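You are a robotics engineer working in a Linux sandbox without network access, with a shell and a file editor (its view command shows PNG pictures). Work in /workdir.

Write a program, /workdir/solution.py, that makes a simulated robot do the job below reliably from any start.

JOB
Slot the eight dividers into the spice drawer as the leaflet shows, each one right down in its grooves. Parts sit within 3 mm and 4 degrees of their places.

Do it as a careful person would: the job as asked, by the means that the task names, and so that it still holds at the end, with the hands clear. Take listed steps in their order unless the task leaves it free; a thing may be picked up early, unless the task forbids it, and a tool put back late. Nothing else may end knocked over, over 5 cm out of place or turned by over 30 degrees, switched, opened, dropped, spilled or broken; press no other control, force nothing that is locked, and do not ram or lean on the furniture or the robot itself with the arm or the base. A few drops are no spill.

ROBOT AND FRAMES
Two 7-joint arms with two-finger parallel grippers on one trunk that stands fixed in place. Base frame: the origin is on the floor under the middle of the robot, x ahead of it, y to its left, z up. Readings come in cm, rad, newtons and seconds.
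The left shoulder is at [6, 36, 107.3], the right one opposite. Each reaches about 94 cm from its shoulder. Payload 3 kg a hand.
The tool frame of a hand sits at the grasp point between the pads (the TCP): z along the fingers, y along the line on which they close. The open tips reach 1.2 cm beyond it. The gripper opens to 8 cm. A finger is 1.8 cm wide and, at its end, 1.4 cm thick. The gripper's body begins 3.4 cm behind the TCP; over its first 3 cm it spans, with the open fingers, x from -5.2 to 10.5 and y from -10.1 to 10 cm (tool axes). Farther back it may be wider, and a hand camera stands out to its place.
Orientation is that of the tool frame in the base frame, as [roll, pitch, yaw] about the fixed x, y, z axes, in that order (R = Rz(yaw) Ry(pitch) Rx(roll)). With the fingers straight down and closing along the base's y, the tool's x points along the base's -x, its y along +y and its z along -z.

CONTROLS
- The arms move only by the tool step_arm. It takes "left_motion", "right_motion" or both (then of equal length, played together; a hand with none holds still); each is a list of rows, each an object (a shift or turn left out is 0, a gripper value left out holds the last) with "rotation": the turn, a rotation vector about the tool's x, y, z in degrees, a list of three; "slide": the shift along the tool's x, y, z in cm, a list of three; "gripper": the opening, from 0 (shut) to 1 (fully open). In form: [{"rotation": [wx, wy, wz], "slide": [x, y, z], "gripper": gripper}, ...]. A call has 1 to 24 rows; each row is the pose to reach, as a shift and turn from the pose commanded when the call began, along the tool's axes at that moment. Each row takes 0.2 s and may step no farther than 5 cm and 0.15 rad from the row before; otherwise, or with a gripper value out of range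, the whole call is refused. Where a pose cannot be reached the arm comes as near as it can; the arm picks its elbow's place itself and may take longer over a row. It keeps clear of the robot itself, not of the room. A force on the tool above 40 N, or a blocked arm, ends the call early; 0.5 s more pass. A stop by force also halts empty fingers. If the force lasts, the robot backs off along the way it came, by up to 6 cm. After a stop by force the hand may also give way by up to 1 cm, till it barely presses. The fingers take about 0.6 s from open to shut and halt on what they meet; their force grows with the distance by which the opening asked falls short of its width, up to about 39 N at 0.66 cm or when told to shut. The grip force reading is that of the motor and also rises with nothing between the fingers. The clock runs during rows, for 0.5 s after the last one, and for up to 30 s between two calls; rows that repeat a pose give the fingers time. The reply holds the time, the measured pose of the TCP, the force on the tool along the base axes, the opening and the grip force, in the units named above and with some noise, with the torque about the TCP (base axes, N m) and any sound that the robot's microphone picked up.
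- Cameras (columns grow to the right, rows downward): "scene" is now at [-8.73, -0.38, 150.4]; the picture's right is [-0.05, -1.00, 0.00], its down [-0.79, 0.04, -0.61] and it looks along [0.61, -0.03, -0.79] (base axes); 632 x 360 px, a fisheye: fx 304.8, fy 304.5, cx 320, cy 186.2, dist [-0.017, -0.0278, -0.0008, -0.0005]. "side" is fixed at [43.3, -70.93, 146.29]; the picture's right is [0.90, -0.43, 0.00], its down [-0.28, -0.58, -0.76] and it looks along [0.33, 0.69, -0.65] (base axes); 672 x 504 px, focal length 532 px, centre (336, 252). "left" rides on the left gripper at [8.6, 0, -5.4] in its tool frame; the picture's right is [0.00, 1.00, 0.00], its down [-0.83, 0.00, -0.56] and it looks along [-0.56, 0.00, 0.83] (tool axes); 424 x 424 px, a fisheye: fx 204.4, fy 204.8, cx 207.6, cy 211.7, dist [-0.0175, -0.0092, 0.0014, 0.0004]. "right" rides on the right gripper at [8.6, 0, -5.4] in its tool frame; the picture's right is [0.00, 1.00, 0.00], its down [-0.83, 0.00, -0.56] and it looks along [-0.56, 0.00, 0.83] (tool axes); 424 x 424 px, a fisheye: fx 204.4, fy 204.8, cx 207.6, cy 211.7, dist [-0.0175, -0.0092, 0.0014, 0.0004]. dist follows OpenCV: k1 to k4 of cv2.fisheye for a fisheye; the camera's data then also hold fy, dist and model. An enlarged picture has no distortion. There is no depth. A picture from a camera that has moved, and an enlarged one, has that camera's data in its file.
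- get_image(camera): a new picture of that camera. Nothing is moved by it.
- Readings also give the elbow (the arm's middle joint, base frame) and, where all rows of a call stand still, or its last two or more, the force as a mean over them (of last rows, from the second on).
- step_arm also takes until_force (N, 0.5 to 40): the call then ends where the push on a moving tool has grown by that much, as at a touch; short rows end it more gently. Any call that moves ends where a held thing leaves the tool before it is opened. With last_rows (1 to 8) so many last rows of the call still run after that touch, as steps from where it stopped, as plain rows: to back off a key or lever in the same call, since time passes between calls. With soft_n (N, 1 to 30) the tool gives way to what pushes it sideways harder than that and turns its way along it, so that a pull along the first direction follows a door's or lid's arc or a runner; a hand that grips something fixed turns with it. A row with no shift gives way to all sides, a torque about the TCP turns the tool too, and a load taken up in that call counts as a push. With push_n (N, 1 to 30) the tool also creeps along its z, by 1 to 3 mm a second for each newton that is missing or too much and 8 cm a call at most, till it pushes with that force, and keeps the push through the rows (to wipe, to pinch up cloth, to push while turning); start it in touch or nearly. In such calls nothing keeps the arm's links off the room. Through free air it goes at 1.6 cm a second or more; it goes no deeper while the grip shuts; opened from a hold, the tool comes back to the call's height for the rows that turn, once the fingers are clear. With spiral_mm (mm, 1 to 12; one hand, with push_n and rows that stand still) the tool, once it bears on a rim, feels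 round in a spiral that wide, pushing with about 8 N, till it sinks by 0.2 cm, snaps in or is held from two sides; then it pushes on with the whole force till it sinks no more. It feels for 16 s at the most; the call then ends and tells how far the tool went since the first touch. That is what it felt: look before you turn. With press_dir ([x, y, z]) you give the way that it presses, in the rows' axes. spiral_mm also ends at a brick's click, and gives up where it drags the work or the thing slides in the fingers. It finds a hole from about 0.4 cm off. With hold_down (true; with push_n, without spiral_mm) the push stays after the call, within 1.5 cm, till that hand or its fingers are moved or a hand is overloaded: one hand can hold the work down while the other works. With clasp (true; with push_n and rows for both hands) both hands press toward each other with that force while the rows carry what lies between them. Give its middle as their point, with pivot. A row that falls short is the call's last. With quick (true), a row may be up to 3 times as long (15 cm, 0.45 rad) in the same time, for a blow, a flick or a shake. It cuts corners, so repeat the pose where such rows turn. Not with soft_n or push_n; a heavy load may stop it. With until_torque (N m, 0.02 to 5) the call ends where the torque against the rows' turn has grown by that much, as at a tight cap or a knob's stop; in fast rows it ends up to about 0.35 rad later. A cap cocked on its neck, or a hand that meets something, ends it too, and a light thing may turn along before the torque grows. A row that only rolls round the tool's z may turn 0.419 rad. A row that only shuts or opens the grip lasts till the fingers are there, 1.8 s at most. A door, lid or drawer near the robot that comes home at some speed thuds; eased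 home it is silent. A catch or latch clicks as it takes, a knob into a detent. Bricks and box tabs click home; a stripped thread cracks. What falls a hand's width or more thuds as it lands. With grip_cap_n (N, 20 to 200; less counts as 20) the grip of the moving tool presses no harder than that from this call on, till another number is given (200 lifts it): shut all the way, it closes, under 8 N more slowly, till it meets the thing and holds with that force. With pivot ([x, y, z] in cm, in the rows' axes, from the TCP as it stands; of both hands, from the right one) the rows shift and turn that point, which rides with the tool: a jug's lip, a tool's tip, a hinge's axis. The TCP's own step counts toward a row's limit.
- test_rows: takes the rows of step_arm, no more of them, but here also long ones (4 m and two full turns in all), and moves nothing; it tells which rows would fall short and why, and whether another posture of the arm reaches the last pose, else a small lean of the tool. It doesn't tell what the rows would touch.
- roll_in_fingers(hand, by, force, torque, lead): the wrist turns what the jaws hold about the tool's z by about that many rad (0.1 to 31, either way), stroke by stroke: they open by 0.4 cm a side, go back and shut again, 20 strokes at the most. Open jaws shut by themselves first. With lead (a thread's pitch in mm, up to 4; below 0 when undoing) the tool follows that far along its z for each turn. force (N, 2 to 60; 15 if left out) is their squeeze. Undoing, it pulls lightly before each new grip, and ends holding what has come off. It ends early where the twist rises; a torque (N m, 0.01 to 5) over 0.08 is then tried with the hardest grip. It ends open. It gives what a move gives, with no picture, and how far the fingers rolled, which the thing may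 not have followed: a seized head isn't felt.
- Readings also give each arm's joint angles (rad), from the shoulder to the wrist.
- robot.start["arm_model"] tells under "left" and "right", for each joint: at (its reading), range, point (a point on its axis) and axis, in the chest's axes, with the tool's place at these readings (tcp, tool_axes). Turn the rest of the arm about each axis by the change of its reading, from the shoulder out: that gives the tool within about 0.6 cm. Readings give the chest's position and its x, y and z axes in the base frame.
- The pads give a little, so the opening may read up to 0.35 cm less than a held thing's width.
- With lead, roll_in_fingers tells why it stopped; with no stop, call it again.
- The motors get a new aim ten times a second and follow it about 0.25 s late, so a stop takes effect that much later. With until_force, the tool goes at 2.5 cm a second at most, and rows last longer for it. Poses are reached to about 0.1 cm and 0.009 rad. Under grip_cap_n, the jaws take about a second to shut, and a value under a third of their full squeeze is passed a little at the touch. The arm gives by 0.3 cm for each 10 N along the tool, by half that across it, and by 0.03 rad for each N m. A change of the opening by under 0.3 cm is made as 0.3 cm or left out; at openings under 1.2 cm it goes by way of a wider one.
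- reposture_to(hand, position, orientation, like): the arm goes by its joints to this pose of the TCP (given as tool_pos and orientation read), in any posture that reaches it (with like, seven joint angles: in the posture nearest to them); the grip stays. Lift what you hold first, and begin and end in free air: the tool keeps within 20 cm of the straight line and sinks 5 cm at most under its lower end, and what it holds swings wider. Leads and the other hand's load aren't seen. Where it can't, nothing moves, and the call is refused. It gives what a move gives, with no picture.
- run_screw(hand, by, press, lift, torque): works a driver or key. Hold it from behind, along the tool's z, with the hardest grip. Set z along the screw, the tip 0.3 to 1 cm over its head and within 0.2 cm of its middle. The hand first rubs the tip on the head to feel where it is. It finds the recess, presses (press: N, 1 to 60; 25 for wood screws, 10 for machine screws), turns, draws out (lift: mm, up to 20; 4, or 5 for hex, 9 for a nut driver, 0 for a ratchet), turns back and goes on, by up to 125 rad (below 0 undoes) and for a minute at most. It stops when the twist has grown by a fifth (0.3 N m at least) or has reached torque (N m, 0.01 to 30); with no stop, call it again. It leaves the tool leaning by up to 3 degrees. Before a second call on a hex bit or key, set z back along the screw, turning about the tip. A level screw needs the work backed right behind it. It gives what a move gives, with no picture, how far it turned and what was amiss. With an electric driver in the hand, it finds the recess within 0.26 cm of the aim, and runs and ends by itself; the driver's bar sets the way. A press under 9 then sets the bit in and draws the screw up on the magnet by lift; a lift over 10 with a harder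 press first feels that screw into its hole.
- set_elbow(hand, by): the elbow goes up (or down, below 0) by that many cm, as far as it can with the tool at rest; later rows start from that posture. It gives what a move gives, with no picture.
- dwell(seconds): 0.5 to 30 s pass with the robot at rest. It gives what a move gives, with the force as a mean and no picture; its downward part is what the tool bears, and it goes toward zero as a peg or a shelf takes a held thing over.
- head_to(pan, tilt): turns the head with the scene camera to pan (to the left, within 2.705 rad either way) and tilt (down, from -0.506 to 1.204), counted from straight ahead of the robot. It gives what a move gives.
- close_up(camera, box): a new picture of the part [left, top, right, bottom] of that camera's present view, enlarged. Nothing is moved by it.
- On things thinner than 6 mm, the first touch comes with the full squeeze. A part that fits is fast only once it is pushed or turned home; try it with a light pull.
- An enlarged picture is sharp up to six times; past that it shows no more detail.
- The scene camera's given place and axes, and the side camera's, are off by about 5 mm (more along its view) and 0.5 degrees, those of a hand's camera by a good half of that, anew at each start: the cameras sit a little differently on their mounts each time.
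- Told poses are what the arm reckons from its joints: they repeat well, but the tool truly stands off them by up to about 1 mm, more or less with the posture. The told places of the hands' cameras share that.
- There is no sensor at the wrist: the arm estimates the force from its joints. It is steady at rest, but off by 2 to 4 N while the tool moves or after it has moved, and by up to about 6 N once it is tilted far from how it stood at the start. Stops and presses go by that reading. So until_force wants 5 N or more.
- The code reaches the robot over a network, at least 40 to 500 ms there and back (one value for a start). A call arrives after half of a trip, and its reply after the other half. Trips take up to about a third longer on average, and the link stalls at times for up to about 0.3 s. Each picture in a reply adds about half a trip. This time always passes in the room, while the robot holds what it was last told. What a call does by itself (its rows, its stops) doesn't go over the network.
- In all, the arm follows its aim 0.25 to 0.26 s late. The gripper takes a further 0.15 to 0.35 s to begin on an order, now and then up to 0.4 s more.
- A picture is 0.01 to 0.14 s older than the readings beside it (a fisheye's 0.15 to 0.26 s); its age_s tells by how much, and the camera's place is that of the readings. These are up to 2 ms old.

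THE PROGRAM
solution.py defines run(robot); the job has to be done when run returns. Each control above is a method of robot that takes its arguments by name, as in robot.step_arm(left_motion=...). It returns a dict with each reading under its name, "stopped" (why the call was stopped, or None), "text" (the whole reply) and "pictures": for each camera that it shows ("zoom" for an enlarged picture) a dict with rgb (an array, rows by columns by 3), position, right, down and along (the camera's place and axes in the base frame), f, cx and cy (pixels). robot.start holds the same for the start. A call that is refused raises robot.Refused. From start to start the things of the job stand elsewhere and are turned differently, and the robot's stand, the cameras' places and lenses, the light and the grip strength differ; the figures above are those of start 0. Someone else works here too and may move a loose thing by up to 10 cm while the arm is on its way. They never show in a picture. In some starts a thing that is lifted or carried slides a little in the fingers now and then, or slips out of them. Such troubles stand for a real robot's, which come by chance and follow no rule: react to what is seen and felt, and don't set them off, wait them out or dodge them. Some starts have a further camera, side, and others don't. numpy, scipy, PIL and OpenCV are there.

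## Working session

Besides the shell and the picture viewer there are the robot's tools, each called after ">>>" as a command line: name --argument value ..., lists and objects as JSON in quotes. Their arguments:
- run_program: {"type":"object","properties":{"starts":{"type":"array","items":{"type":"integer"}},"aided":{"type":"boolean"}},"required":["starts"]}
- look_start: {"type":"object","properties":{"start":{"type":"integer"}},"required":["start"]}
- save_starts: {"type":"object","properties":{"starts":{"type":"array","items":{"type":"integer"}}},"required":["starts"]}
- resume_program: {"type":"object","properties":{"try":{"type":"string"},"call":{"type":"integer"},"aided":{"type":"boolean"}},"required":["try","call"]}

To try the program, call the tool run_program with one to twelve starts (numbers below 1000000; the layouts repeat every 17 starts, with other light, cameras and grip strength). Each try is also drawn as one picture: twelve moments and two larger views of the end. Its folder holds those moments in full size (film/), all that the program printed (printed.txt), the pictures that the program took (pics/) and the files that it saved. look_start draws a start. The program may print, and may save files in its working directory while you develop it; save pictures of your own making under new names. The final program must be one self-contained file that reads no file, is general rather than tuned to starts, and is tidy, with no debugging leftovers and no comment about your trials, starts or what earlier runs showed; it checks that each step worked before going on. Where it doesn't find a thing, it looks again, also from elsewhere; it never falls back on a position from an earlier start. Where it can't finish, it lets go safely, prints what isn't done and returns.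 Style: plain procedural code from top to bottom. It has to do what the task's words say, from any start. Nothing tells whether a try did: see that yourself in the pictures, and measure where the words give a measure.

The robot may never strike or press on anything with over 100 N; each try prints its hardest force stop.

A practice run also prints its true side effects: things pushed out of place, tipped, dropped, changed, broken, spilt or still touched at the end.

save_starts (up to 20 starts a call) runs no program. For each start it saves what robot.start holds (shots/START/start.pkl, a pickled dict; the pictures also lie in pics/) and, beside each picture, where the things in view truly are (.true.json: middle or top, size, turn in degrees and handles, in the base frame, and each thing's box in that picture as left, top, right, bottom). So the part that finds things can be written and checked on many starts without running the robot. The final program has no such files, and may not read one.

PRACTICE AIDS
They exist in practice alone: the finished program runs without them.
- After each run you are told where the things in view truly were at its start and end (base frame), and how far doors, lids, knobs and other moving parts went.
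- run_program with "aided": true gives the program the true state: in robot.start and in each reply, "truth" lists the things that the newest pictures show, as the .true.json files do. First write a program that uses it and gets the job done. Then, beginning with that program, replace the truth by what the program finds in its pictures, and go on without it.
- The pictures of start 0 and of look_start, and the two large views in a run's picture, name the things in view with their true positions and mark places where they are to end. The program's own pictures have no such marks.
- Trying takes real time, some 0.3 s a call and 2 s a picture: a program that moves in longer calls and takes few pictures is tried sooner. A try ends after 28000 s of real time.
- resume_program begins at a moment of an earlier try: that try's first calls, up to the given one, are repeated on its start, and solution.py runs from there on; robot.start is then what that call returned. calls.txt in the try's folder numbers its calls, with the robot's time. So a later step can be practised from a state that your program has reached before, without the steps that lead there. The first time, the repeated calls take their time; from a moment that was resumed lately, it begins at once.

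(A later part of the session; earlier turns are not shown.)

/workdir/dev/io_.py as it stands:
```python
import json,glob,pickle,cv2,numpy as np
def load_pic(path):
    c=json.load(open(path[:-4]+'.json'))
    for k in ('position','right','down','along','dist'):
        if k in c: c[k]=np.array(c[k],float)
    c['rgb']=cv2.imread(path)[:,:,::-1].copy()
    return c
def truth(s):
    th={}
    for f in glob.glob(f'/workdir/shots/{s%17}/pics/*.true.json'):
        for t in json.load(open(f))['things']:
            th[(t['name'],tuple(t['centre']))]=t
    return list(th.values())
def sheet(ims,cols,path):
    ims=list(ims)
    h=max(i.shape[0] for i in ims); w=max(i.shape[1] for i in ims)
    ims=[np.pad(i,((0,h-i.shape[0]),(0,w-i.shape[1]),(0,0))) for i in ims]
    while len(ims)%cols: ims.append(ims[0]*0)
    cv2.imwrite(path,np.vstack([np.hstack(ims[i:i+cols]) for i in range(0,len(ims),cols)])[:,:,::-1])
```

```bash
cd /workdir; cat src/60_job.py
```

```text
# ---------------------------------------------------------------- finding the things

def begin(robot):
    """All that the program keeps track of. A group is a piece of furniture and the dividers that stand in it."""
    start, stands = robot.start, []
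    for kinds, half, blocks in ((("long", "short") * 2, 11.3, (-8.4, -2.2, 2.2, 8.4)), (("cross",) * 4, 11, (-7, 7))):
        parts = [dict(make_divider(kind), pose=frame(x, 0, BASE + HEIGHT, -90)) for kind, x in zip(kinds, LANES)]
        stands.append([dict(make_stand(half, blocks), pose=np.eye(4))] + parts)
    chest = np.array(start["chest position"]), np.array(start["chest axes"])
    return {"robot": robot, "now": start, "drawer": [dict(make_drawer(), pose=np.eye(4))], "stands": stands,
            "held": None, "loose": None, "mount": {hand: np.eye(4) for hand in SIDE}, "chance": np.random.default_rng(0),
            "shoulder": {hand: chest[0] + start["arm_model"][hand]["point"][0] @ chest[1] for hand in SIDE}}


def everything(job):
    return job["drawer"] + standing(job) + ([job["held"]["part"]] if job["held"] else [])


def group_of(job, part):
    return next(group for group in [job["drawer"]] + job["stands"] if any(item is part for item in group))


def over(job, hand, point, height, heading=0):
    """The upright tool pose at this height over the table that is as near to a point as the arm likes."""
    out = point[:2] - job["shoulder"][hand][:2]
    return frame(*(job["shoulder"][hand][:2] + unit(out) * min(norm(out), 73)), TABLE + height, heading) @ DOWN


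def find(job, group, spots, within):
    """Searches for a group round these spots: with the head's camera and, if that fails, with a hand's from above."""
    others = [item for rest in [job["drawer"]] + job["stands"] if rest is not group for item in rest]
    for hand in SIDE:
        park(job, hand)
    job["robot"].head_to(pan=0, tilt=0.62)
    job["now"] = job["robot"].dwell(seconds=0.5)
    table = np.array([[x, y, TABLE + 3] for x in (50, 108) for y in (-66, 66)])
    pic = picture(job, "scene", picture(job, "scene"), table)
    share = search(pic, group, others, spots, within)
    log('find', group[0]['kind'], say(group[0]['pose']), round(share, 2))  # DBG
    note('find', pics=[pic], scene=everything(job), group=group)  # DBG
    for spot in spots:
        if share < 0.5:
            hand = max(free_hands(job), key=lambda name: SIDE[name] * spot[1])
            use(job, hand)
            go(job, hand, over(job, hand, np.array(spot), 30), rest=2)
            share = search(picture(job, hand), group, others, [spot], within)
            log('find by hand', group[0]['kind'], say(group[0]['pose']), round(share, 2))  # DBG
    if share < 0.5:
        raise Trouble(f"the {group[0]['kind']} was not found")


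def locate(job, pics, group, play=ON_TABLE):
    """Measures where a group is from a hand's pictures; if it is not about where it was, it is searched for anew."""
    before = levelled(group[0]["pose"])
    tried = [(fit(pics, group, everything(job), play, before), group[0]["pose"])]
    if tried[0][0] < 0.65:
        move_together(group, before)
        sweep(pics, group, everything(job), (4, 4, 0, 0, 0, 0.1), 0.3)
        sweep(pics, group, everything(job), (1, 1, 0, 0, 0, 0.04), 0.1)
        tried.append((fit(pics, group, everything(job), play, reaches=(6, 4, 3, 2, 2)), group[0]["pose"]))
    share, pose = max(tried, key=lambda trial: trial[0])
    move_together(group, pose)
    log('locate', group[0]['kind'], say(group[0]['pose']), round(share, 2), np.round(step_between(before, group[0]['pose']) * [1, 1, 1, 100, 100, 100], 2))  # DBG
    note('locate', pics=pics, scene=everything(job), group=group)  # DBG
    if share < (0.4 if apart(group[0], before) < 1.5 else 0.6):
        move_together(group, before)
        find(job, group, [before[:2, 3]], 14)
        raise Trouble(f"the {group[0]['kind']} was not where it had been")


def look_over(job, hand, group):
    """Measures a group from above."""
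    use(job, hand)
    go(job, hand, over(job, hand, group[0]["pose"][:3, 3], 20), rest=2)
    pic = picture(job, hand)
    locate(job, [pic], group, ROUGHLY_ON_TABLE)
    return pic


def calibrate(job, hand):
    """Measures how the hand's camera sits on its mount, from views of the drawer from three sides."""
    drawer, lens = job["drawer"], frame(8.6, 0, -5.4)
    pics = [look_over(job, hand, drawer)]
    for heading in (-55, -110):
        go(job, hand, over(job, hand, drawer[0]["pose"][:3, 3], 15, heading * SIDE[hand]), rest=2)
        pics.append(picture(job, hand))
    anchor, play, told = levelled(drawer[0]["pose"]), np.append(ON_TABLE, CAMERA_PLAY), job["mount"][hand]
    mount = told
    for reach in (9, 6, 4, 3, 2, 2):
        seen = [(pic, find_edges(pic, marks, reach)) for pic, marks in outlines(pics, drawer, everything(job))]
        pose = drawer[0]["pose"]
        lever = np.vstack([np.hstack([leverage(m, pose), -leverage(m, pic["tool"] @ mount @ lens)]) for pic, m in seen])
        strayed = np.append(step_between(anchor, pose), step_between(lens, mount @ lens))
        step = solve(lever, *joined([marks for _, marks in seen]), strayed, play)
        move_together(drawer, pose @ nudge(step[:6]))
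        old, mount = mount, mount @ lens @ nudge(step[6:]) @ inv(lens)
        for pic in pics:
            pic["eye"] = pic["tool"] @ mount @ inv(pic["tool"] @ old) @ pic["eye"]
    log('calibrate', hand, np.round(step_between(lens, mount @ lens) * [1, 1, 1, 100, 100, 100], 2), say(drawer[0]['pose']), [round(float(support([p], drawer, everything(job))), 2) for p in pics])  # DBG
    note('calibrate', pics=pics, scene=everything(job), group=drawer)  # DBG
    if min(support([pic], drawer, everything(job)) for pic in pics) < 0.5:
        raise Trouble(f"the views of the {hand} hand's camera do not agree")
    job["mount"][hand] = mount


def find_table_edge(job, hand):
    """Measures how near the robot the table ends."""
    nearest, y = corners_of(job["drawer"][0])[:, 0].min(), job["drawer"][0]["pose"][1, 3]
    for back in (0, 8):
        go(job, hand, over(job, hand, np.array([nearest + 2 - back, y]), 28), rest=2)
        job["edge"], strength = table_edge(picture(job, hand), nearest + 3)
        log('edge', job['edge'], strength)  # DBG
        if strength > 0.2:
            return
    raise Trouble("the table's edge was not found")


def examine(job, hand, part, grip):
    """Measures how a divider stands in its lane or its grooves, from above and beside the spot where it is held."""
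    group = group_of(job, part)
    views = [raised(part["pose"] @ grip, 8) @ frame(y=aside) for aside in (-7, 7)]
    use(job, hand)
    go(job, hand, max(views, key=lambda view: margin(job, hand, view)), grip=0.35, rest=2)
    pics = [picture(job, hand)]
    locate(job, pics, group)
    if part["kind"] == "short":
        pics.append(picture(job, hand, pics[0], corners_of(part)))
    before = part['pose']  # DBG
    if group is job["drawer"]:
        share = fit(pics, [part], everything(job), IN_GROOVES)
    else:
        guesses = [(part["pose"], [], 0), (part["pose"], [(2, 0.3, 0, 0, 0, 0)], 0.03)]
        share = best_fit(pics, [part], everything(job), IN_LANE, guesses)
        turn_right_way(pics[-1:], part, [np.eye(4), frame(yaw=180)], 1.0)
    log('part', part['kind'], round(share, 2), np.round(step_between(before, part['pose']) * [1, 1, 1, 100, 100, 100], 2))  # DBG
    note('part', pics=pics, scene=everything(job), group=[part], before=before)  # DBG
    if share < 0.55:
        count_as_loose(job, part)
        raise Trouble(f"a {part['kind']} divider is not where it should stand")


def count_as_loose(job, part):
    for group in [job["drawer"]] + job["stands"]:
        group[:] = [item for item in group if item is not part]
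    job["held"], job["loose"] = None, part


def look_for(job, part):
    """Finds a loose divider from three sides round its last pose; returns the pictures."""
    last = part["pose"]
    spot = last[:3, 3] + job["chance"].uniform(-3, 3, 3)
    hand = max(SIDE, key=lambda name: margin(job, name, frame(*spot) @ DOWN))
    use(job, hand)
    middle, pics = job["chance"].uniform(-20, 20) - twist(job, hand, frame(*spot) @ DOWN)[1], []
    for heading in middle + np.array([110, 0, -110]) * SIDE[hand]:
        go(job, hand, over(job, hand, place(frame(*spot, heading), [-5, 0, 0]), 22, heading), grip=0.35, rest=2)
        pics.append(picture(job, hand))
    note('loose', pics=pics, scene=everything(job), group=[part])  # DBG
    share = fit_loose(pics, part, everything(job))
    log('loose', part['kind'], round(share, 2), say(part['pose'] @ frame(z=-2.5)), [(t['centre'], t['yaw'], t.get('tilt')) for t in sorted(pics[1]['truth'] or [], key=lambda t: norm(place(part['pose'], [0, 0, -2.5]) - t['centre']))[:1]])  # DBG
    if share < 0.6:
        part["pose"] = last
        raise Trouble(f"the fallen {part['kind']} divider was not found")
    return pics


def look_at_work(job):
    """Measures the drawer, and how the divider sits in the fingers, in the same pictures; tells how far it had slid."""
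    hand, part, grip = (job["held"][name] for name in ("hand", "part", "grip"))
    before = part["pose"] = tool(job, hand) @ inv(grip)
    whole = picture(job, hand)
    near = [place(tool(job, hand), [[low, -2, 0], [high, 2, 0]]) for low, high in ((-3, 4.5), (4, 10))]
    pics = [whole] + [picture(job, hand, whole, points) for points in near]
    locate(job, pics, job["drawer"])
    before = part["pose"] = tool(job, hand) @ inv(grip)
    share = fit_held(pics, part, everything(job))
    log('held', part['kind'], round(share, 2), np.round(step_between(before, part['pose']) * [1, 1, 1, 100, 100, 100], 2), 'in drawer', say(inv(job['drawer'][0]['pose']) @ part['pose']))  # DBG
    note('held', pics=pics, scene=everything(job), group=[part], before=before)  # DBG
    if share < 0.25:
        raise Trouble("the divider in the fingers could not be made out")
    job["held"]["grip"] = inv(part["pose"]) @ tool(job, hand)
    return step_between(before, part["pose"])


# ---------------------------------------------------------------- handling

def slide_drawer(job, goal):
    """Takes the drawer by a wall, slides it over the table toward a pose and measures where it has come to."""
    drawer = job["drawer"]
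    hand, grip, width = wall_grip(job, goal)
    use(job, hand)
    go(job, hand, raised(drawer[0]["pose"] @ grip, 9), grip=(width + 2.4) / 8, rest=2)
    locate(job, [picture(job, hand)], drawer)
    go(job, hand, raised(drawer[0]["pose"] @ grip, 3))
    go(job, hand, drawer[0]["pose"] @ grip, pace=1.5, until_force=8)
    set_grip(job, hand, 0)
    if abs(opening(job, hand) - width) > 0.5:
        raise Trouble("the fingers did not close on the drawer's wall")
    grip = inv(drawer[0]["pose"]) @ tool(job, hand)
    move(job, hand, levelled(goal, drawer[0]["pose"][2, 3]) @ grip, pace=1, until_force=20)
    move_together(drawer, levelled(tool(job, hand) @ inv(grip)))
    set_grip(job, hand, width + 2)
    lift_clear(job, hand)
    look_over(job, hand, drawer)


def take(job, hand, part, grip, askew=np.eye(4), then=None):
    """Takes a divider by its top edge or, if the other hand is then to take it over, across its height."""
    width, goal = THICK if then is None else HEIGHT, part["pose"] @ grip @ askew
    go(job, hand, goal @ frame(z=-2.8), grip=(width + 1.6) / 8)
    go(job, hand, goal, pace=1, until_force=8)
    settle(job, hand, goal)
    set_grip(job, hand, 0)
    if abs(opening(job, hand) - width) > 0.3:
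        let_go(job, hand)
        raise Trouble("the fingers did not close on the divider")
    off = step_between(grip, inv(part["pose"]) @ tool(job, hand)) * [1, 0, 1, then is not None, 1, 0]
    count_as_loose(job, part)
    job["held"], job["loose"] = {"hand": hand, "part": part, "grip": grip @ nudge(off), "then": then}, None


def lift(job):
    """Lifts the held divider clear."""
    lift_clear(job, job["held"]["hand"])
    if opening(job, job["held"]["hand"]) < THICK / 2:
        raise Trouble("the divider slipped out of the fingers")


def take_from_stand(job, part, slot):
    """Looks at a divider in its lane and takes it."""
    _, [(hand, grip, _)] = best_ways(job, part, slot, job["drawer"][0]["pose"][None])
    examine(job, hand, part, grip)
    _, [(hand, grip, _)] = best_ways(job, part, slot, job["drawer"][0]["pose"][None])
    use(job, hand)
    go(job, hand, raised(part["pose"] @ grip, 6), rest=2)
    locate(job, [picture(job, hand)], group_of(job, part))
    take(job, hand, part, grip)


def make_room(job, part, slot):
    """Slides the drawer away from a loose divider that lies too close beside it for a hand."""
    drawer, (poses, efforts) = job["drawer"][0], slides(job)
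    hands = [make_hand(part["pose"] @ way[1], HEIGHT) for way in pick_up_ways(job, part, slot, standing(job))[:60]]
    inside = all(abs(place(inv(drawer["pose"]) @ part["pose"], [0, 0, -HEIGHT / 2])[:2]) < (HALF_WIDE, HALF_DEEP))
    if inside or not hands:
        raise Trouble(f"the fallen {part['kind']} divider lies where the fingers cannot take it")
    room = np.max([gap(drawer, poses, [hand]) for hand in hands], axis=0)
    log('room', round(room.max(), 1), say(poses[np.argmax(np.minimum(room, 2) - 2 * efforts)]))  # DBG
    slide_drawer(job, poses[np.argmax(np.minimum(room, 2) - 2 * efforts)])


def pick_up(job, part, slot, pics):
    """Takes a loose divider that these pictures show, after a closer look."""
    ways = pick_up_ways(job, part, slot, everything(job))
    if not ways:
        make_room(job, part, slot)
        raise Trouble("the drawer was in the way")
    hand, grip, askew, then = ways[0]
    use(job, hand)
    lift_clear(job, hand)
    above = part["pose"] @ grip @ askew @ frame(z=-7)
    go(job, hand, raised(above, max(0, TABLE + 15 - above[2, 3])))
    go(job, hand, above, rest=2)
    before = part['pose']  # DBG
    pics = pics + [picture(job, hand)]
    share = fit(pics, [part], everything(job) + [part], LOOSE)
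    log('closer', round(share, 2), np.round(step_between(before, part['pose']) * [1, 1, 1, 100, 100, 100], 2))  # DBG
    take(job, hand, part, grip, askew, then)


def hand_over(job):
    """Passes a divider that is held across its height to the other hand, which takes it by its top edge."""
    giver, part, grip, then = (job["held"][name] for name in ("hand", "part", "grip", "then"))
    taker, part["pose"] = other(giver), meeting(job)
    use(job, giver)
    here, there = tool(job, giver), part["pose"] @ grip
    go(job, giver, frame(*(there - here)[:3, 3]) @ here, pace=3)
    go(job, giver, there, pace=3)
    go(job, taker, part["pose"] @ then @ frame(z=-16), grip=0.5)
    go(job, taker, part["pose"] @ then @ frame(z=-6), rest=2)
    pics = [picture(job, hand) for hand in SIDE]
    before = part["pose"] = tool(job, giver) @ inv(grip)
    group = [handle(tool(job, giver)), part]
    guesses = [(group[0]["pose"], [], 0), (group[0]["pose"], [(1, 0, 0, 0.3, 0.2, 0)], 0.03)]
    share = best_fit(pics, group, everything(job), LOOSE, guesses)
    log('meeting', round(share, 2), np.round(step_between(before, part['pose']) * [1, 1, 1, 100, 100, 100], 2))  # DBG
    note('meeting', pics=pics, scene=everything(job), group=[part])  # DBG
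    take(job, taker, part, then)
    let_go(job, giver)
    go(job, giver, tool(job, giver) @ frame(z=-10))
    park(job, giver)


def insert(job, goal):
    """Carries the held divider over its grooves, lowers it to the drawer's floor and lets go."""
    held, drawer = job["held"], job["drawer"][0]
    hand, along = held["hand"], 0.0

    def aim(height):
        return drawer["pose"] @ goal @ frame(x=along, z=height) @ held["grip"]

    go(job, hand, aim(9), pace=3.5, rest=2)
    look_at_work(job)
    for _ in range(4):
        go(job, hand, aim(6.4), pace=1.5)
        go(job, hand, aim(5.7), pace=1, rest=2)
        look_at_work(job)
        settle(job, hand, aim(5.7))
        press_down(job, hand, aim(3.6))
        slid = look_at_work(job)
        if step_between(tool(job, hand), aim(3.6))[2] < 0.6 and abs(slid[4]) < 0.04:
            break
        along += 0.3 * np.sign(slid[4]) * (abs(slid[4]) > 0.02)
    else:
        raise Trouble("the divider does not enter its grooves")
    press_down(job, hand, aim(-0.3))
    log('down', say(inv(drawer['pose']) @ tool(job, hand) @ inv(job['held']['grip'])))  # DBG
    if step_between(tool(job, hand), aim(0))[2] > 0.5:
        raise Trouble("the divider stops short of the drawer's floor")
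    set_grip(job, hand, 1.8)
    job["held"], held["part"]["pose"] = None, drawer["pose"] @ goal
    job["drawer"].append(held["part"])
    lift_clear(job, hand)


# ---------------------------------------------------------------- the steps of the job

def get_bearings(job):
    """Finds the drawer, the stands and the table's edge, and measures the hands' cameras."""
    attempt(job, find, job["drawer"], [(78, 0)], 22)
    for group in job["stands"]:
        attempt(job, find, group, [(78, -33), (78, 33)], 22)
    for hand in ("right", "left"):
        attempt(job, calibrate, hand)
        attempt(job, look_over, hand, max(job["stands"], key=lambda group: group[0]["pose"][1, 3] * SIDE[hand]))
    attempt(job, find_table_edge, "left")


def bring_near(job, slots):
    """Slides the drawer until the arms reach these places in it about as well as they can."""
    for _ in range(4):
        goal, best = drawer_spot(job, slots)
        if worst_ease(job, slots, job["drawer"][0]["pose"][None])[0] >= max(min(best - 2, 3), -20):
            return
        slide_drawer(job, goal)
    if worst_ease(job, slots, job["drawer"][0]["pose"][None])[0] < -50:
        raise Trouble("the drawer could not be brought into reach")


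def put_in(job, part, slot):
    """Gets a divider into its place, from whatever state an earlier attempt has left, and checks it there."""
    if job["loose"]:
        pics = look_for(job, part)
        if is_seated(job, part, slot):
            job["drawer"].append(part)
            job["loose"] = None
            return
        pick_up(job, part, slot, pics)
    elif not job["held"] and group_of(job, part) is not job["drawer"]:
        if best_ways(job, part, slot, job["drawer"][0]["pose"][None])[0][0] < -50:
            bring_near(job, [slot])
        take_from_stand(job, part, slot)
    if job["held"]:
        lift(job)
        if job["held"]["then"] is not None:
            hand_over(job)
        if best_ways(job, part, slot, job["drawer"][0]["pose"][None])[0][0] < -50:
            bring_near(job, [slot])
    _, [(hand, grip, goal)] = best_ways(job, part, slot, job["drawer"][0]["pose"][None])
    if job["held"]:
        use(job, hand)
        insert(job, goal)
    examine(job, hand, part, grip)
    if not is_seated(job, part, slot):
        count_as_loose(job, part)
        raise Trouble(f"a {part['kind']} divider is not right down in its grooves")


def is_seated(job, part, slot):
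    off = min(apart(part, pose) for pose in seats(job["drawer"][0]["pose"], slot))
    log('seated', round(off, 2))  # DBG
    return off < 0.3


def put_back(job):
    """Slides the drawer back to about where it stood."""
    drawer = job["drawer"][0]
    for _ in range(3):
        if apart(drawer, job["home"]) > 4.5:
            slide_drawer(job, min(slides(job)[0], key=lambda pose: apart(dict(drawer, pose=pose), job["home"])))
    if norm((drawer["pose"] - job["home"])[:2, 3]) > 4.5:
        raise Trouble("the drawer could not be slid back")


def set_down(job):
    """Lowers the held divider until it rests on something, and lets go of it."""
    hand, part, grip = (job["held"][name] for name in ("hand", "part", "grip"))
    if tool(job, hand)[2, 3] > TABLE + 20:
        move(job, hand, frame(*job["drawer"][0]["pose"][:2, 3], TABLE + 16, twist(job, hand, tool(job, hand))[0]) @ DOWN)
    move(job, hand, raised(tool(job, hand), TABLE + 2 - tool(job, hand)[2, 3]), pace=1, until_force=6)
    part["pose"] = tool(job, hand) @ inv(grip)
    count_as_loose(job, part)
    let_go(job, hand)


def recover(job):
    """After a mishap: takes note of a divider that has left the fingers, frees the hands and lifts them clear."""
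    held = job["held"]
    if held and opening(job, held["hand"]) < THICK / 2:
        held["part"]["pose"] = tool(job, held["hand"]) @ inv(held["grip"])
        count_as_loose(job, held["part"])
    elif held and abs(opening(job, held["hand"]) - (THICK if held["then"] is None else HEIGHT)) > 0.5:
        set_down(job)
    for hand in free_hands(job):
        if job["now"][hand + "_finger_force"] > 5 or tool(job, hand)[2, 2] > -0.9:
            let_go(job, hand)
    for hand in SIDE:
        lift_clear(job, hand)


def attempt(job, step, *details):
    """Carries out a step; after a mishap it recovers and begins the step again, up to eight times."""
    for left in range(8, -1, -1):
        try:
            return step(job, *details)
        except (Trouble, job["robot"].Refused) as trouble:
            log('TROUBLE', trouble)  # DBG
            recover(job)
            if not left:
                raise
            print(f"Trying again: {trouble}.")


def run(robot):
    job, to_do = begin(robot), list(LEAFLET)
    try:
        get_bearings(job)
        job["home"] = levelled(job["drawer"][0]["pose"])
        attempt(job, bring_near, to_do)
        while to_do:
            log('=====', to_do[0], job['now']['time'])  # DBG
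            parts = [item for item in standing(job) if item["kind"] == to_do[0][0]]
            part = max(parts, key=lambda item: best_ways(job, item, to_do[0], job["drawer"][0]["pose"][None])[0][0])
            attempt(job, put_in, part, to_do[0])
            to_do.pop(0)
        attempt(job, put_back)
        print("All eight dividers are down in their grooves.")
    except (Trouble, robot.Refused) as trouble:
        print(f"Stopped: {trouble}. Not done: {', '.join(slot[0] + ' divider' for slot in to_do) or 'drawer back'}.")
        if job["held"]:
            set_down(job)
    for hand in SIDE:
        park(job, hand)
```

```bash
cd /workdir; ls dev; cat dev/tl3.py dev/lset.py dev/vr.py dev/drops.py dev/h.py; ls runs runs/018* | head -100
```

```text
base.py
bench.py
core0.py
drops.py
exp.py
h.py
io_.py
lset.py
scan.py
solution_prev.py
solution_v1_dev.py
src_v1
stand_cal.py
stand_cal2.py
t1.py
t2.py
t3.py
t4.py
t5.py
t6.py
t7.py
t8.py
tail_drop.py
tail_obs.py
tl.py
tl2.py
tl3.py
v.py
vg.py
vh.py
vl.py
vr.py
from lset import *
import sys, multiprocessing as mp
def one(c):
    name,pics,part,scene,t=c; t0=time.time()
    share=fit_loose(pics,part,scene,np.random.default_rng(1))
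    return name,part['kind'],share,judge(part,t),time.time()-t0,part['pose']
if __name__=='__main__':
    R=mp.Pool(2).map(one,list(cases(sys.argv[1:])),1); pickle.dump(R,open('/tmp/R.pkl','wb'))
    for name,kind,share,j,dt,_ in R:
        if not j[1] or share<0.8: print(name,kind,'near' if j[0] else 'FAR','right' if j[1] else 'WRONG','share %.2f err %.1f t%.0f'%(share,j[2],dt))
    print(sum(not r[3][1] for r in R),'of',len(R))
# the set of loose cases with their truth
from h import *
def cases(pats,every=False,most=2):
    fs=sorted(sum([glob.glob(f'/workdir/runs/{a}*loose.pkl' if '/' in a else f'/workdir/runs/{a}*/*loose.pkl') for a in pats],[]))
    last=None; k=0
    for f in fs:
        N=pickle.load(open(f,'rb'))
        for p in N['pics']: p['rgb']=p['rgb'].astype(np.float32)
        part=N['group'][0]; scene=N['scene']
        T=[t for p in N['pics'] for t in p['truth'] or [] if t['name'].startswith(part['kind'])]
        T=[t for t in T if all(norm(place(o['pose'],[0,0,-2.5])-t['centre'])>0.9 for o in scene if o['kind']==part['kind']) and t['centre'][2]>70]
        if not T: continue
        t=T[0]
        k=k+1 if last is not None and norm(np.array(t['centre'])-last)<0.2 else 0
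        last=np.array(t['centre'])
        if k<most: yield f.split('/')[-2]+'/'+f[-14:-10],N['pics'],part,scene,t
def judge(part,t,pose=None):
    pose=part['pose'] if pose is None else pose
    c=place(pose,[0,0,-2.5]); tilt=np.degrees(np.arccos(np.clip(pose[2,2],-1,1))); err=norm(c-t['centre'])
    dy=abs(wrapped(yaw_of(pose)+180-t['yaw']))
    near=err<0.45 and min(abs(tilt-t['tilt']),abs(180-tilt-t['tilt']))<6 and min(dy,180-dy)<6
    return near, near and abs(tilt-t['tilt'])<6 and (dy<6 or part['kind']!='short'), err, tilt
from lset import *
import sys
R={r[0]:r for r in pickle.load(open('/tmp/R.pkl','rb'))}; ims=[]
for a in sys.argv[1:]:
    for name,pics,part,scene,t in cases([a+'_']):
        part['pose']=R[name][5]
        for p in pics:
            im=draw(p,[part],scene+[part],2.5); u,v=(project(p,np.array(t['centre']))*2.5).astype(int).clip(160,1060-160); ims.append(im[v-160:v+160,u-160:u+160])
sheet(ims,6,'/workdir/view/a.png')
import sys,glob,re
for f in sorted(sum([glob.glob(f'/workdir/runs/{a}*/log.txt') for a in sys.argv[1:]],[])):
    print('==',f.split('/')[-2]); line=''; seen=set()
    for l in open(f):
        l=l.strip().replace('np.float64','').replace('np.int64','')
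        if l.startswith('====='):
            if '|' in line: print('  ',line)
            line=l.split("'")[1]; seen=set(); continue
        if l.startswith('DROPPED'): t='D'+' '.join(l.split()[2:4])
        elif l.startswith('loose'):
            m=re.match(r'loose \w+ ([\d.]+) \((\S+) (\S+) (\S+) .*\[\(\[([^\]]*)\], (\S+), (\d+)',l)
            t='L%s'%m[1] if m else l[:30]
            if m and m[5] not in seen: seen.add(m[5]); t+=' [%s y%s t%s]'%(m[5],m[6],m[7])
        elif l.startswith('pick_up_way'): t='W'+','.join(l.split()[1:3])
        elif l.startswith('room'): t='R'+l.split()[1]
        elif l.startswith('closer'): t='c'+l.split()[1]
        elif l.startswith('meeting'): t='m'+l.split()[1]
        elif l.startswith('TROUBLE'):
            if 'injected' in l: continue
            t='!'+' '.join(l.split()[-3:])
        elif l.startswith('seated'): t='S'+l.split()[1]
        elif l.startswith(('Stopped','All','Traceback')): t='| '+l[:30]
        else: continue
        if t[0] in 'D!': t='| '+t
        line+=' '+t
    print('  ',line[:700])
import sys,time,glob,re; sys.path.insert(0,'/workdir/dev')
from io_ import *
_src=''.join(open(f).read() for f in sorted(glob.glob('/workdir/src/*.py')))
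log=print
exec(compile('\n'.join('' if l.rstrip().endswith('# DBG') else l for l in _src.split('\n')),'src','exec'))
def aspic(c):
    c=dict(c); T=np.eye(4); T[:3,:3]=np.column_stack([c['right'],c['down'],c['along']]); T[:3,3]=c['position']
    c['eye']=T; c['rgb']=c['rgb'].astype(np.float32); c['hands']=[]; return c
def draw(pic,group,scene,scale=2):
    im=cv2.resize(pic['rgb'].clip(0,255).astype(np.uint8),None,fx=scale,fy=scale,interpolation=cv2.INTER_CUBIC)
    for _,m in outlines([pic],group,scene):
        m=find_edges(pic,m,2); ok=(m['weight']>0)&(abs(m['off'])<np.hypot(m['size'],.02)); cl=norm(m['change'],axis=1)>1.5
        for p,k,c in zip(m['pixel'],ok,cl):
            cv2.circle(im,tuple(((p+.5)*scale*8-4).astype(int)),8,(0,255,0) if k else (255,0,0) if c else (0,0,255),-1,cv2.LINE_AA,3)
    return im
def true_poses(s):
    T=truth(s); D=[t for t in T if t['name']=='spice drawer'][0]
    d=frame(*D['centre'][:2],TABLE,D['yaw'])@frame(y=1.9)
    out=[d]
    for names in (('long divider','short divider'),('cross divider',)):
        ts=[t for t in T if t['name'] in names]
        out.append(frame(*np.mean([t['centre'][:2] for t in ts],0),TABLE,ts[0]['yaw']-90))
    return out
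EDGE=[58.5,58,53,55,54,56.5,61,60,59,59,55,53,60,50.5,52,58,52]
def groups():
    D=make_drawer(); D['pose']=np.eye(4); out=[[D]]
    for kinds,half,blocks in ((('long','short')*2,11.3,(-8.4,-2.2,2.2,8.4)),(('cross',)*4,11,(-7,7))):
        S=make_stand(half,blocks); S['pose']=np.eye(4); g=[S]
        for k,x in zip(kinds,LANES):
            p=make_divider(k); p['pose']=frame(x,0,5.9,-90); g.append(p)
        out.append(g)
    return out
runs:
002_start0
003_start0
003_start1
003_start2
003_start3
003_start4
003_start5
003_start6
003_start7
003_start8
004_start10
004_start11
004_start12
004_start13
004_start14
004_start15
004_start16
004_start9
005_start0
005_start1
005_start15
005_start2
005_start3
005_start6
006_start3
007_start3
008_start3
009_start17
009_start18
009_start19
009_start21
009_start22
009_start23
010_start24
010_start25
010_start26
010_start27
010_start28
010_start29
010_start30
010_start31
010_start32
010_start33
010_start37
010_start39
011_start26
012_start26
013_start22
013_start24
013_start28
013_start29
013_start32
013_start33
014_start3
015_start0
015_start1
015_start3
015_start4
015_start5
015_start6
016_start0
016_start1
016_start3
016_start4
017_start0
017_start10
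017_start2
017_start3
017_start4
017_start5
017_start6
017_start7
017_start8
017_start9
018_start0
018_start11
018_start12
018_start2
018_start3
018_start5
018_start6
018_start7
018_start8
018_start9

runs/018_start0:
calls.txt
film
film.png
log.txt
n002_find.pkl
n004_find.pkl
n006_find.pkl
n007_locate.pkl
n009_calibrate.pkl
n010_locate.pkl
n011_locate.pkl
n013_calibrate.pkl
n014_locate.pkl
```

```bash
cd /workdir; python3 dev/drops.py 016 017 018 | cut -c1-300; df -h /workdir | tail -1; du -sh runs
```

```text
== 016_start0
   long | D(66.62 27.89 L0.87 [69.8, 31.9, 76.5 y-30.0 t0] S40.59 W14.5,left c0.88 S0.04
   long | D(70.04 28.10 L0.26 [70.2, 29.3, 74.8 y-9.0 t103] | !was not found L0.24 | !was not found L0.29 | !was not found L0.3 | !was not found L0.27 | !was not found | Stopped: the fallen long divid
== 016_start1
   short | D(72.49 33.51 L0.81 [70.9, 34.7, 76.3 y2.0 t90] S38.68 W1.5,left c0.88 m0.7 S0.06
   short | D(67.22 18.57 L0.32 [69.9, 18.5, 80.2 y58.0 t91] | !was not found L0.29 | !was not found L0.37 | !was not found L0.4 | !was not found L0.38 | !was not found | Stopped: the fallen short divi
== 016_start3
   cross | D(64.00 -0.80 L0.56 [68.9, -5.8, 80.2 y-7.0 t90] S27.02 W-100,None | !cannot take it L0.17 | !was not found L0.83 S28.2 W11.6,right c0.85 m0.73 S0.01
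   cross | !of the fingers L0.87 [73.8, -29.0, 77.4 y-9.0 t0] S43.36 W15.0,right c0.87 | !of the fingers L0.79 [72.8, -29.0, 78.5 y-8.0 t9] S43.14 W15.0,right c0.81 | D(64.91 -14.74 L0.91 [66.2, -14.3, 75.3 y3.0 t117] S30.1 W-100,None | !cannot take it L0.53 S29.2 W-100,None | !cannot take it L0.89 
== 016_start4
   cross | D(64.90 -19.27 L0.71 [70.3, -19.8, 74.3 y18.0 t90] S28.91 W-100,None | !cannot take it L0.98 S28.99 W-100,None | !cannot take it L0.73 S28.92 W-100,None | !cannot take it L0.98 S29.02 W-100,None | !cannot take it L0.8 S28.98 W-100,None | !cannot take it | Stopped: the fallen cross divi
== 017_start0
   long | D(65.42 18.73 L0.25 [66.0, 20.7, 79.7 y-54.0 t101] | !was not found L0.84 S24.58 W0,62 c0.86 m0.72 S0.08
   long | D(70.77 20.76 L0.83 [73.0, 29.1, 74.8 y-9.0 t103] S44.88 W0,0 W0,0 | !cannot take it L0.84 S44.88 W0,0 W0,0 | !cannot take it L0.81 S44.85 W0,0 W0,0 | !cannot take it L0.89 S44.86 W0,0 W0,0 | !cannot take it L0.84 S44.89 W0,0 W0,0 | !cannot take it L0.81 S44.86 W0,0 W0,0 | !cannot take it 
== 017_start10
   long | D(63.98 10.06 L0.87 [64.6, 10.0, 80.3 y80.0 t10] S8.24 W40,0 c0.88 S0.05
   long | D(69.70 30.85 L0.18 [81.6, 32.5, 77.4 y21.0 t8] | !was not found L0.85 [67.2, 32.1, 76.2 y17.0 t91] S45.69 W0,6 c0.86 m0.66 S0.11
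   cross | D(65.47 -30.46 L0.75 [71.1, -34.4, 77.2 y0.0 t4] S52.34 W20,0 c0.78 S0.08
   cross | D(63.53 -7.21 L0.97 [69.9, -16.1, 74.3 y1.0 t90] S31.17 W0,0 W0,12 R-0.9 | !in the way L0.96 S32.43 W0,2 c0.9 m0.39 S0.15
   cross | D(70.06 -1.74 L0.16 [77.4, -6.6, 80.4 y-2.0 t90] | !was not found L0.06 [110.1, 8.7, 87.3 y-85.0 t0] | !was not found L0.19 | !was not found L0.22 | !was not found L0.14 | !was not found L0.18 | !was not found L0.19 | !was not found L0.1 | !was not found | Stopped: the fallen cross divi
== 017_start2
   cross | D(58.86 2.91 L0.9 [65.3, 2.1, 80.6 y3.0 t90] S11.73 W0,50 c0.9 m0.75 S0.11
   cross | D(57.18 18.65 L0.92 [63.2, 15.4, 81.6 y4.0 t18] S7.83 W40,0 c0.92 S0.14
   short | D(69.16 40.15 L0.83 [59.8, 37.0, 74.8 y-130.0 t95] S28.12 W0,2 W0,6 | !cannot take it L0.85 S28.09 W0,2 W0,6 | !cannot take it L0.8 S28.12 W0,1 W0,6 | !cannot take it L0.83 S28.1 W0,2 W0,6 | !cannot take it L0.82 S28.11 W0,0 W0,6 | !cannot take it L0.8 S28.11 W0,1 W0,6 | !cannot take it L
== 017_start3
   cross | D(61.17 11.03 L0.83 [68.6, 6.7, 81.4 y5.0 t18] S12.64 W39,0 c0.84 S0.11
   cross | D(63.34 4.37 L0.79 [68.6, 1.7, 80.2 y-2.0 t90] S14.46 W0,68 c0.77 m0.44 S0.09
   cross | D(62.31 6.22 L0.93 [68.3, 4.4, 82.5 y0.0 t0] S5.59 W40,0 c0.94 | !of the fingers L0.9 [67.4, 4.5, 82.4 y0.0 t1] S5.53 W40,0 c0.9 S0.16
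   cross | D(62.92 -5.72 L0.22 [70.1, -8.0, 80.2 y-5.0 t92] | !was not found L0.26 | !was not found L0.89 S9.09 W0,32 c0.67 | !it was sent | !it was sent | !it was sent | !it was sent | !it was sent | !it was sent | Stopped: the left hand did not
== 017_start4
   short | D(74.19 12.93 L0.32 [73.6, 17.5, 79.3 y44.0 t90] | !was not found L0.41 | !was not found L0.3 | !was not found L0.4 | !was not found L0.29 | !was not found L0.54 | !was not found L0.33 | !was not found L0.33 | !was not found | Stopped: the fallen short divi
== 017_start5
   cross | D(62.71 6.46 L0.96 [68.5, 6.7, 77.3 y3.0 t0] S0.14
   cross | D(63.22 -4.75 L0.83 [72.6, -4.0, 80.2 y-2.0 t90] S7.28 W0,46 c0.8 | !it was sent | !it was sent | !it was sent | !it was sent | !it was sent | !it was sent | !it was sent | !it was sent | Stopped: the left hand did not
== 017_start6
   long | D(69.27 21.22 L0.2 [66.4, 26.2, 75.6 y-10.0 t93] | !was not found L0.11 [80.3, 27.4, 77.4 y-2.0 t8] | !was not found L0.09 | !was not found L0.15 | !was not found L0.15 | !was not found L0.14 | !was not found L0.11 | !was not found L0.16 | !was not found | Stopped: the fallen long divid
== 017_start7
   long | D(64.85 10.86 L0.14 [63.7, 10.9, 78.1 y-67.0 t92] | !was not found L0.83 S8.15 W0,31 c0.86 m0.69 S0.07
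   long | D(71.78 16.65 L0.16 [70.6, 17.8, 80.3 y-53.0 t90] | !was not found L0.13 | !was not found L0.81 S16.25 W0,54 c0.85 m0.71 S0.12
   cross | D(63.33 -24.28 L0.84 [70.8, -28.6, 78.3 y5.0 t9] S48.67 W27,0 c0.87 S0.08
   cross | D(62.48 12.13 L0.14 [67.5, 15.1, 80.3 y12.0 t90] | !was not found L0.8 S5.82 W0,36 c0.8 m0.63 | !it was sent | !it was sent | !it was sent | !it was sent | !it was sent | !it was sent | !it was sent | Stopped: the right hand did no
== 017_start8
   long | D(67.17 36.16 L0.38 [76.5, 40.7, 77.4 y3.0 t8] | !was not found L0.35 [65.2, 6.4, 77.4 y-89.0 t0] | !was not found L0.21 | !was not found L0.38 | !was not found L0.19 | !was not found L0.0 [76.7, 36.4, 77.4 y3.0 t0] | !was not found L0.25 [76.3, 45.7, 77.4 y3.0 t8] | !was not found L0.33 |
== 017_start9
   short | D(72.72 33.25 L0.67 [73.0, 38.8, 77.0 y0.0 t37] S40.16 W0,0 W0,0 | !cannot take it L0.72 S40.18 W0,0 W0,0 | !cannot take it L0.68 S40.19 W0,0 W0,0 | !cannot take it L0.6 S40.21 W0,0 W0,0 | !cannot take it L0.0 [67.6, 11.6, 77.3 y0.0 t0] | !was not found L0.33 | !was not found L0.71 S40.12
== 018_start0
   cross | !of the fingers L0.93 [74.6, -36.3, 77.4 y26.0 t0] S59.47 W258,66 c0.94 S0.07
   short | D(75.75 4.79 L0.11 [111.2, 0.0, 87.3 y-98.0 t0] | !was not found L0.64 [74.9, 7.6, 78.4 y-92.0 t90] S13.02 W14,0 W108,4 | !cannot take it L0.62 S13.01 W12,0 W100,1 | !cannot take it L0.55 | !was not found L0.56 | !was not found L0.54 | !was not found L0.62 S13.04 W14,0 W100,1 | !cannot ta
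== 018_start11
   cross | D(57.87 -0.50 L0.79 [63.7, -3.1, 80.2 y7.0 t90] S10.93 W436,416 c0.74 m0.65 S0.06
   cross | D(58.99 -15.05 L0.87 [65.2, -17.7, 76.5 y8.0 t9] S11.19 W18,12 c0.84 S0.02
   short | D(71.01 1.62 L0.62 [69.8, 4.2, 78.5 y-97.0 t93] S12.82 W20,0 W100,3 | !cannot take it L0.61 S12.8 W20,0 W98,3 | !cannot take it L0.54 | !was not found L0.64 S12.89 W20,0 W110,3 | !cannot take it L0.59 | !was not found L0.61 S12.82 W22,0 W98,3 | !cannot take it L0.66 S13.94 W20,0 W114,3 | 
== 018_start12
   cross | D(66.14 3.95 L0.86 [71.7, -1.9, 80.2 y-10.0 t90] S30.17 W196,162 c0.8 m0.83 S0.06
   cross | D(66.27 -1.41 L0.45 [75.1, -8.4, 75.9 y4.0 t43] | !was not found L0.34 | !was not found L0.34 | !was not found L0.39 | !was not found L0.42 | !was not found L0.44 | !was not found L0.33 | !was not found L0.47 | !was not found | Stopped: the fallen cross divi
== 018_start2
   long | D(67.51 19.92 L0.84 [66.9, 21.4, 80.6 y-62.0 t89] S19.49 W360,124 c0.85 m0.76 S0.17
   long | D(59.27 12.95 L0.83 [57.5, 11.4, 77.9 y-81.0 t91] S6.78 W124,62 c0.86 m0.72 S0.09
   cross | D(79.58 -26.80 L0.93 [84.7, -29.1, 76.8 y12.0 t90] S38.74 W0,0 W0,0 | !cannot take it L0.85 S38.79 W0,0 W0,0 | !cannot take it L0.93 S38.74 W0,0 W0,0 | !cannot take it L0.91 S38.76 W0,0 W0,0 | !cannot take it L0.9 S38.76 W0,0 W0,0 | !cannot take it L0.95 S38.75 W0,0 W0,0 | !cannot take it
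== 018_start3
   long | D(69.11 25.59 L0.9 [72.3, 29.8, 74.3 y-14.0 t90] S46.11 W0,0 W0,0 | !cannot take it L0.89 S46.04 W0,0 W0,0 | !cannot take it L0.81 S46.07 W0,0 W0,0 | !cannot take it L0.91 S46.09 W0,0 W0,0 | !cannot take it L0.9 S46.08 W0,0 W0,0 | !cannot take it L0.94 S46.09 W0,0 W0,0 | !cannot take it L0
== 018_start5
   short | D(77.01 31.06 L0.83 [76.9, 34.7, 77.2 y15.0 t75] S36.6 W48,18 c0.86 m0.75 | !it was sent | !it was sent | !it was sent | !it was sent | !it was sent | !it was sent | !it was sent | !it was sent | Stopped: the right hand did no
== 018_start6
   short | D(79.21 0.49 L0.39 [81.2, 6.7, 78.7 y-115.0 t100] | !was not found L0.42 | !was not found L0.41 | !was not found L0.35 | !was not found L0.45 | !was not found L0.27 | !was not found L0.31 | !was not found L0.42 | !was not found | Stopped: the fallen short divi
== 018_start7
   cross | !it was sent L0.98 [78.3, -17.0, 74.3 y2.0 t90] S36.42 W0,0 W0,0 | !cannot take it L0.95 S36.44 W0,0 W0,0 | !cannot take it L0.98 S36.45 W0,0 W0,0 | !cannot take it L0.98 S36.42 W0,0 W0,0 | !cannot take it L0.92 S36.44 W0,0 W0,0 | !cannot take it L0.98 S36.44 W0,0 W0,0 | !cannot take it L
== 018_start8
   long | D(65.45 17.00 L0.23 [65.2, 17.7, 79.0 y-61.0 t96] | !was not found L0.84 S19.02 W362,190 c0.86 m0.16 | !on the divider L0.26 [65.4, 17.9, 79.0 y-60.0 t97] | !was not found L0.2 | !was not found L0.88 S19.72 W374,193 c0.87 m0.56 S0.1
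   long | D(71.23 10.52 L0.85 [71.5, 9.8, 80.1 y78.0 t10] S8.04 W342,199 c0.87 S0.1
   cross | D(68.74 -17.81 L0.68 [76.2, -25.2, 78.0 y11.0 t59] S49.97 W0,0 W0,0 | !cannot take it L0.69 S49.47 W0,0 W0,0 | !cannot take it L0.61 S48.65 W0,0 W0,0 | !cannot take it L0.19 | !was not found L0.76 S49.14 W0,0 W0,0 | !cannot take it L0.49 | !was not found L0.15 | !was not found L0.69 S49.9
== 018_start9
   long | !of the fingers L0.84 [80.0, 50.8, 77.4 y-2.0 t0] S62.56 W256,79 c0.86 S0.04
   cross | !of the fingers L0.96 [78.2, -24.1, 77.4 y-8.0 t0] S23.01 W362,129 c0.95 | !of the fingers L0.9 [74.9, -23.7, 77.4 y-8.0 t0] S21.41 W334,140 c0.92 S0.03
   short | D(75.17 4.69 L0.25 [111.1, 8.9, 87.3 y-102.0 t0] | !was not found L0.57 [75.2, 7.7, 78.6 y72.0 t81] | !was not found L0.58 | !was not found L0.55 | !was not found L0.63 S12.26 W14,7 c0.58 m0.71 S0.03
   short | D(76.04 30.11 L0.54 [67.7, 11.6, 77.3 y0.0 t0] | !was not found L0.68 S19.83 W0,0 W124,24 | !cannot take it L0.75 [76.2, 30.6, 76.5 y33.0 t0] S41.04 W84,39 c0.8 S0.18 | All eight dividers are down in
/dev/vda        252G  6.9G   75G   9% /
5.4G	runs
```

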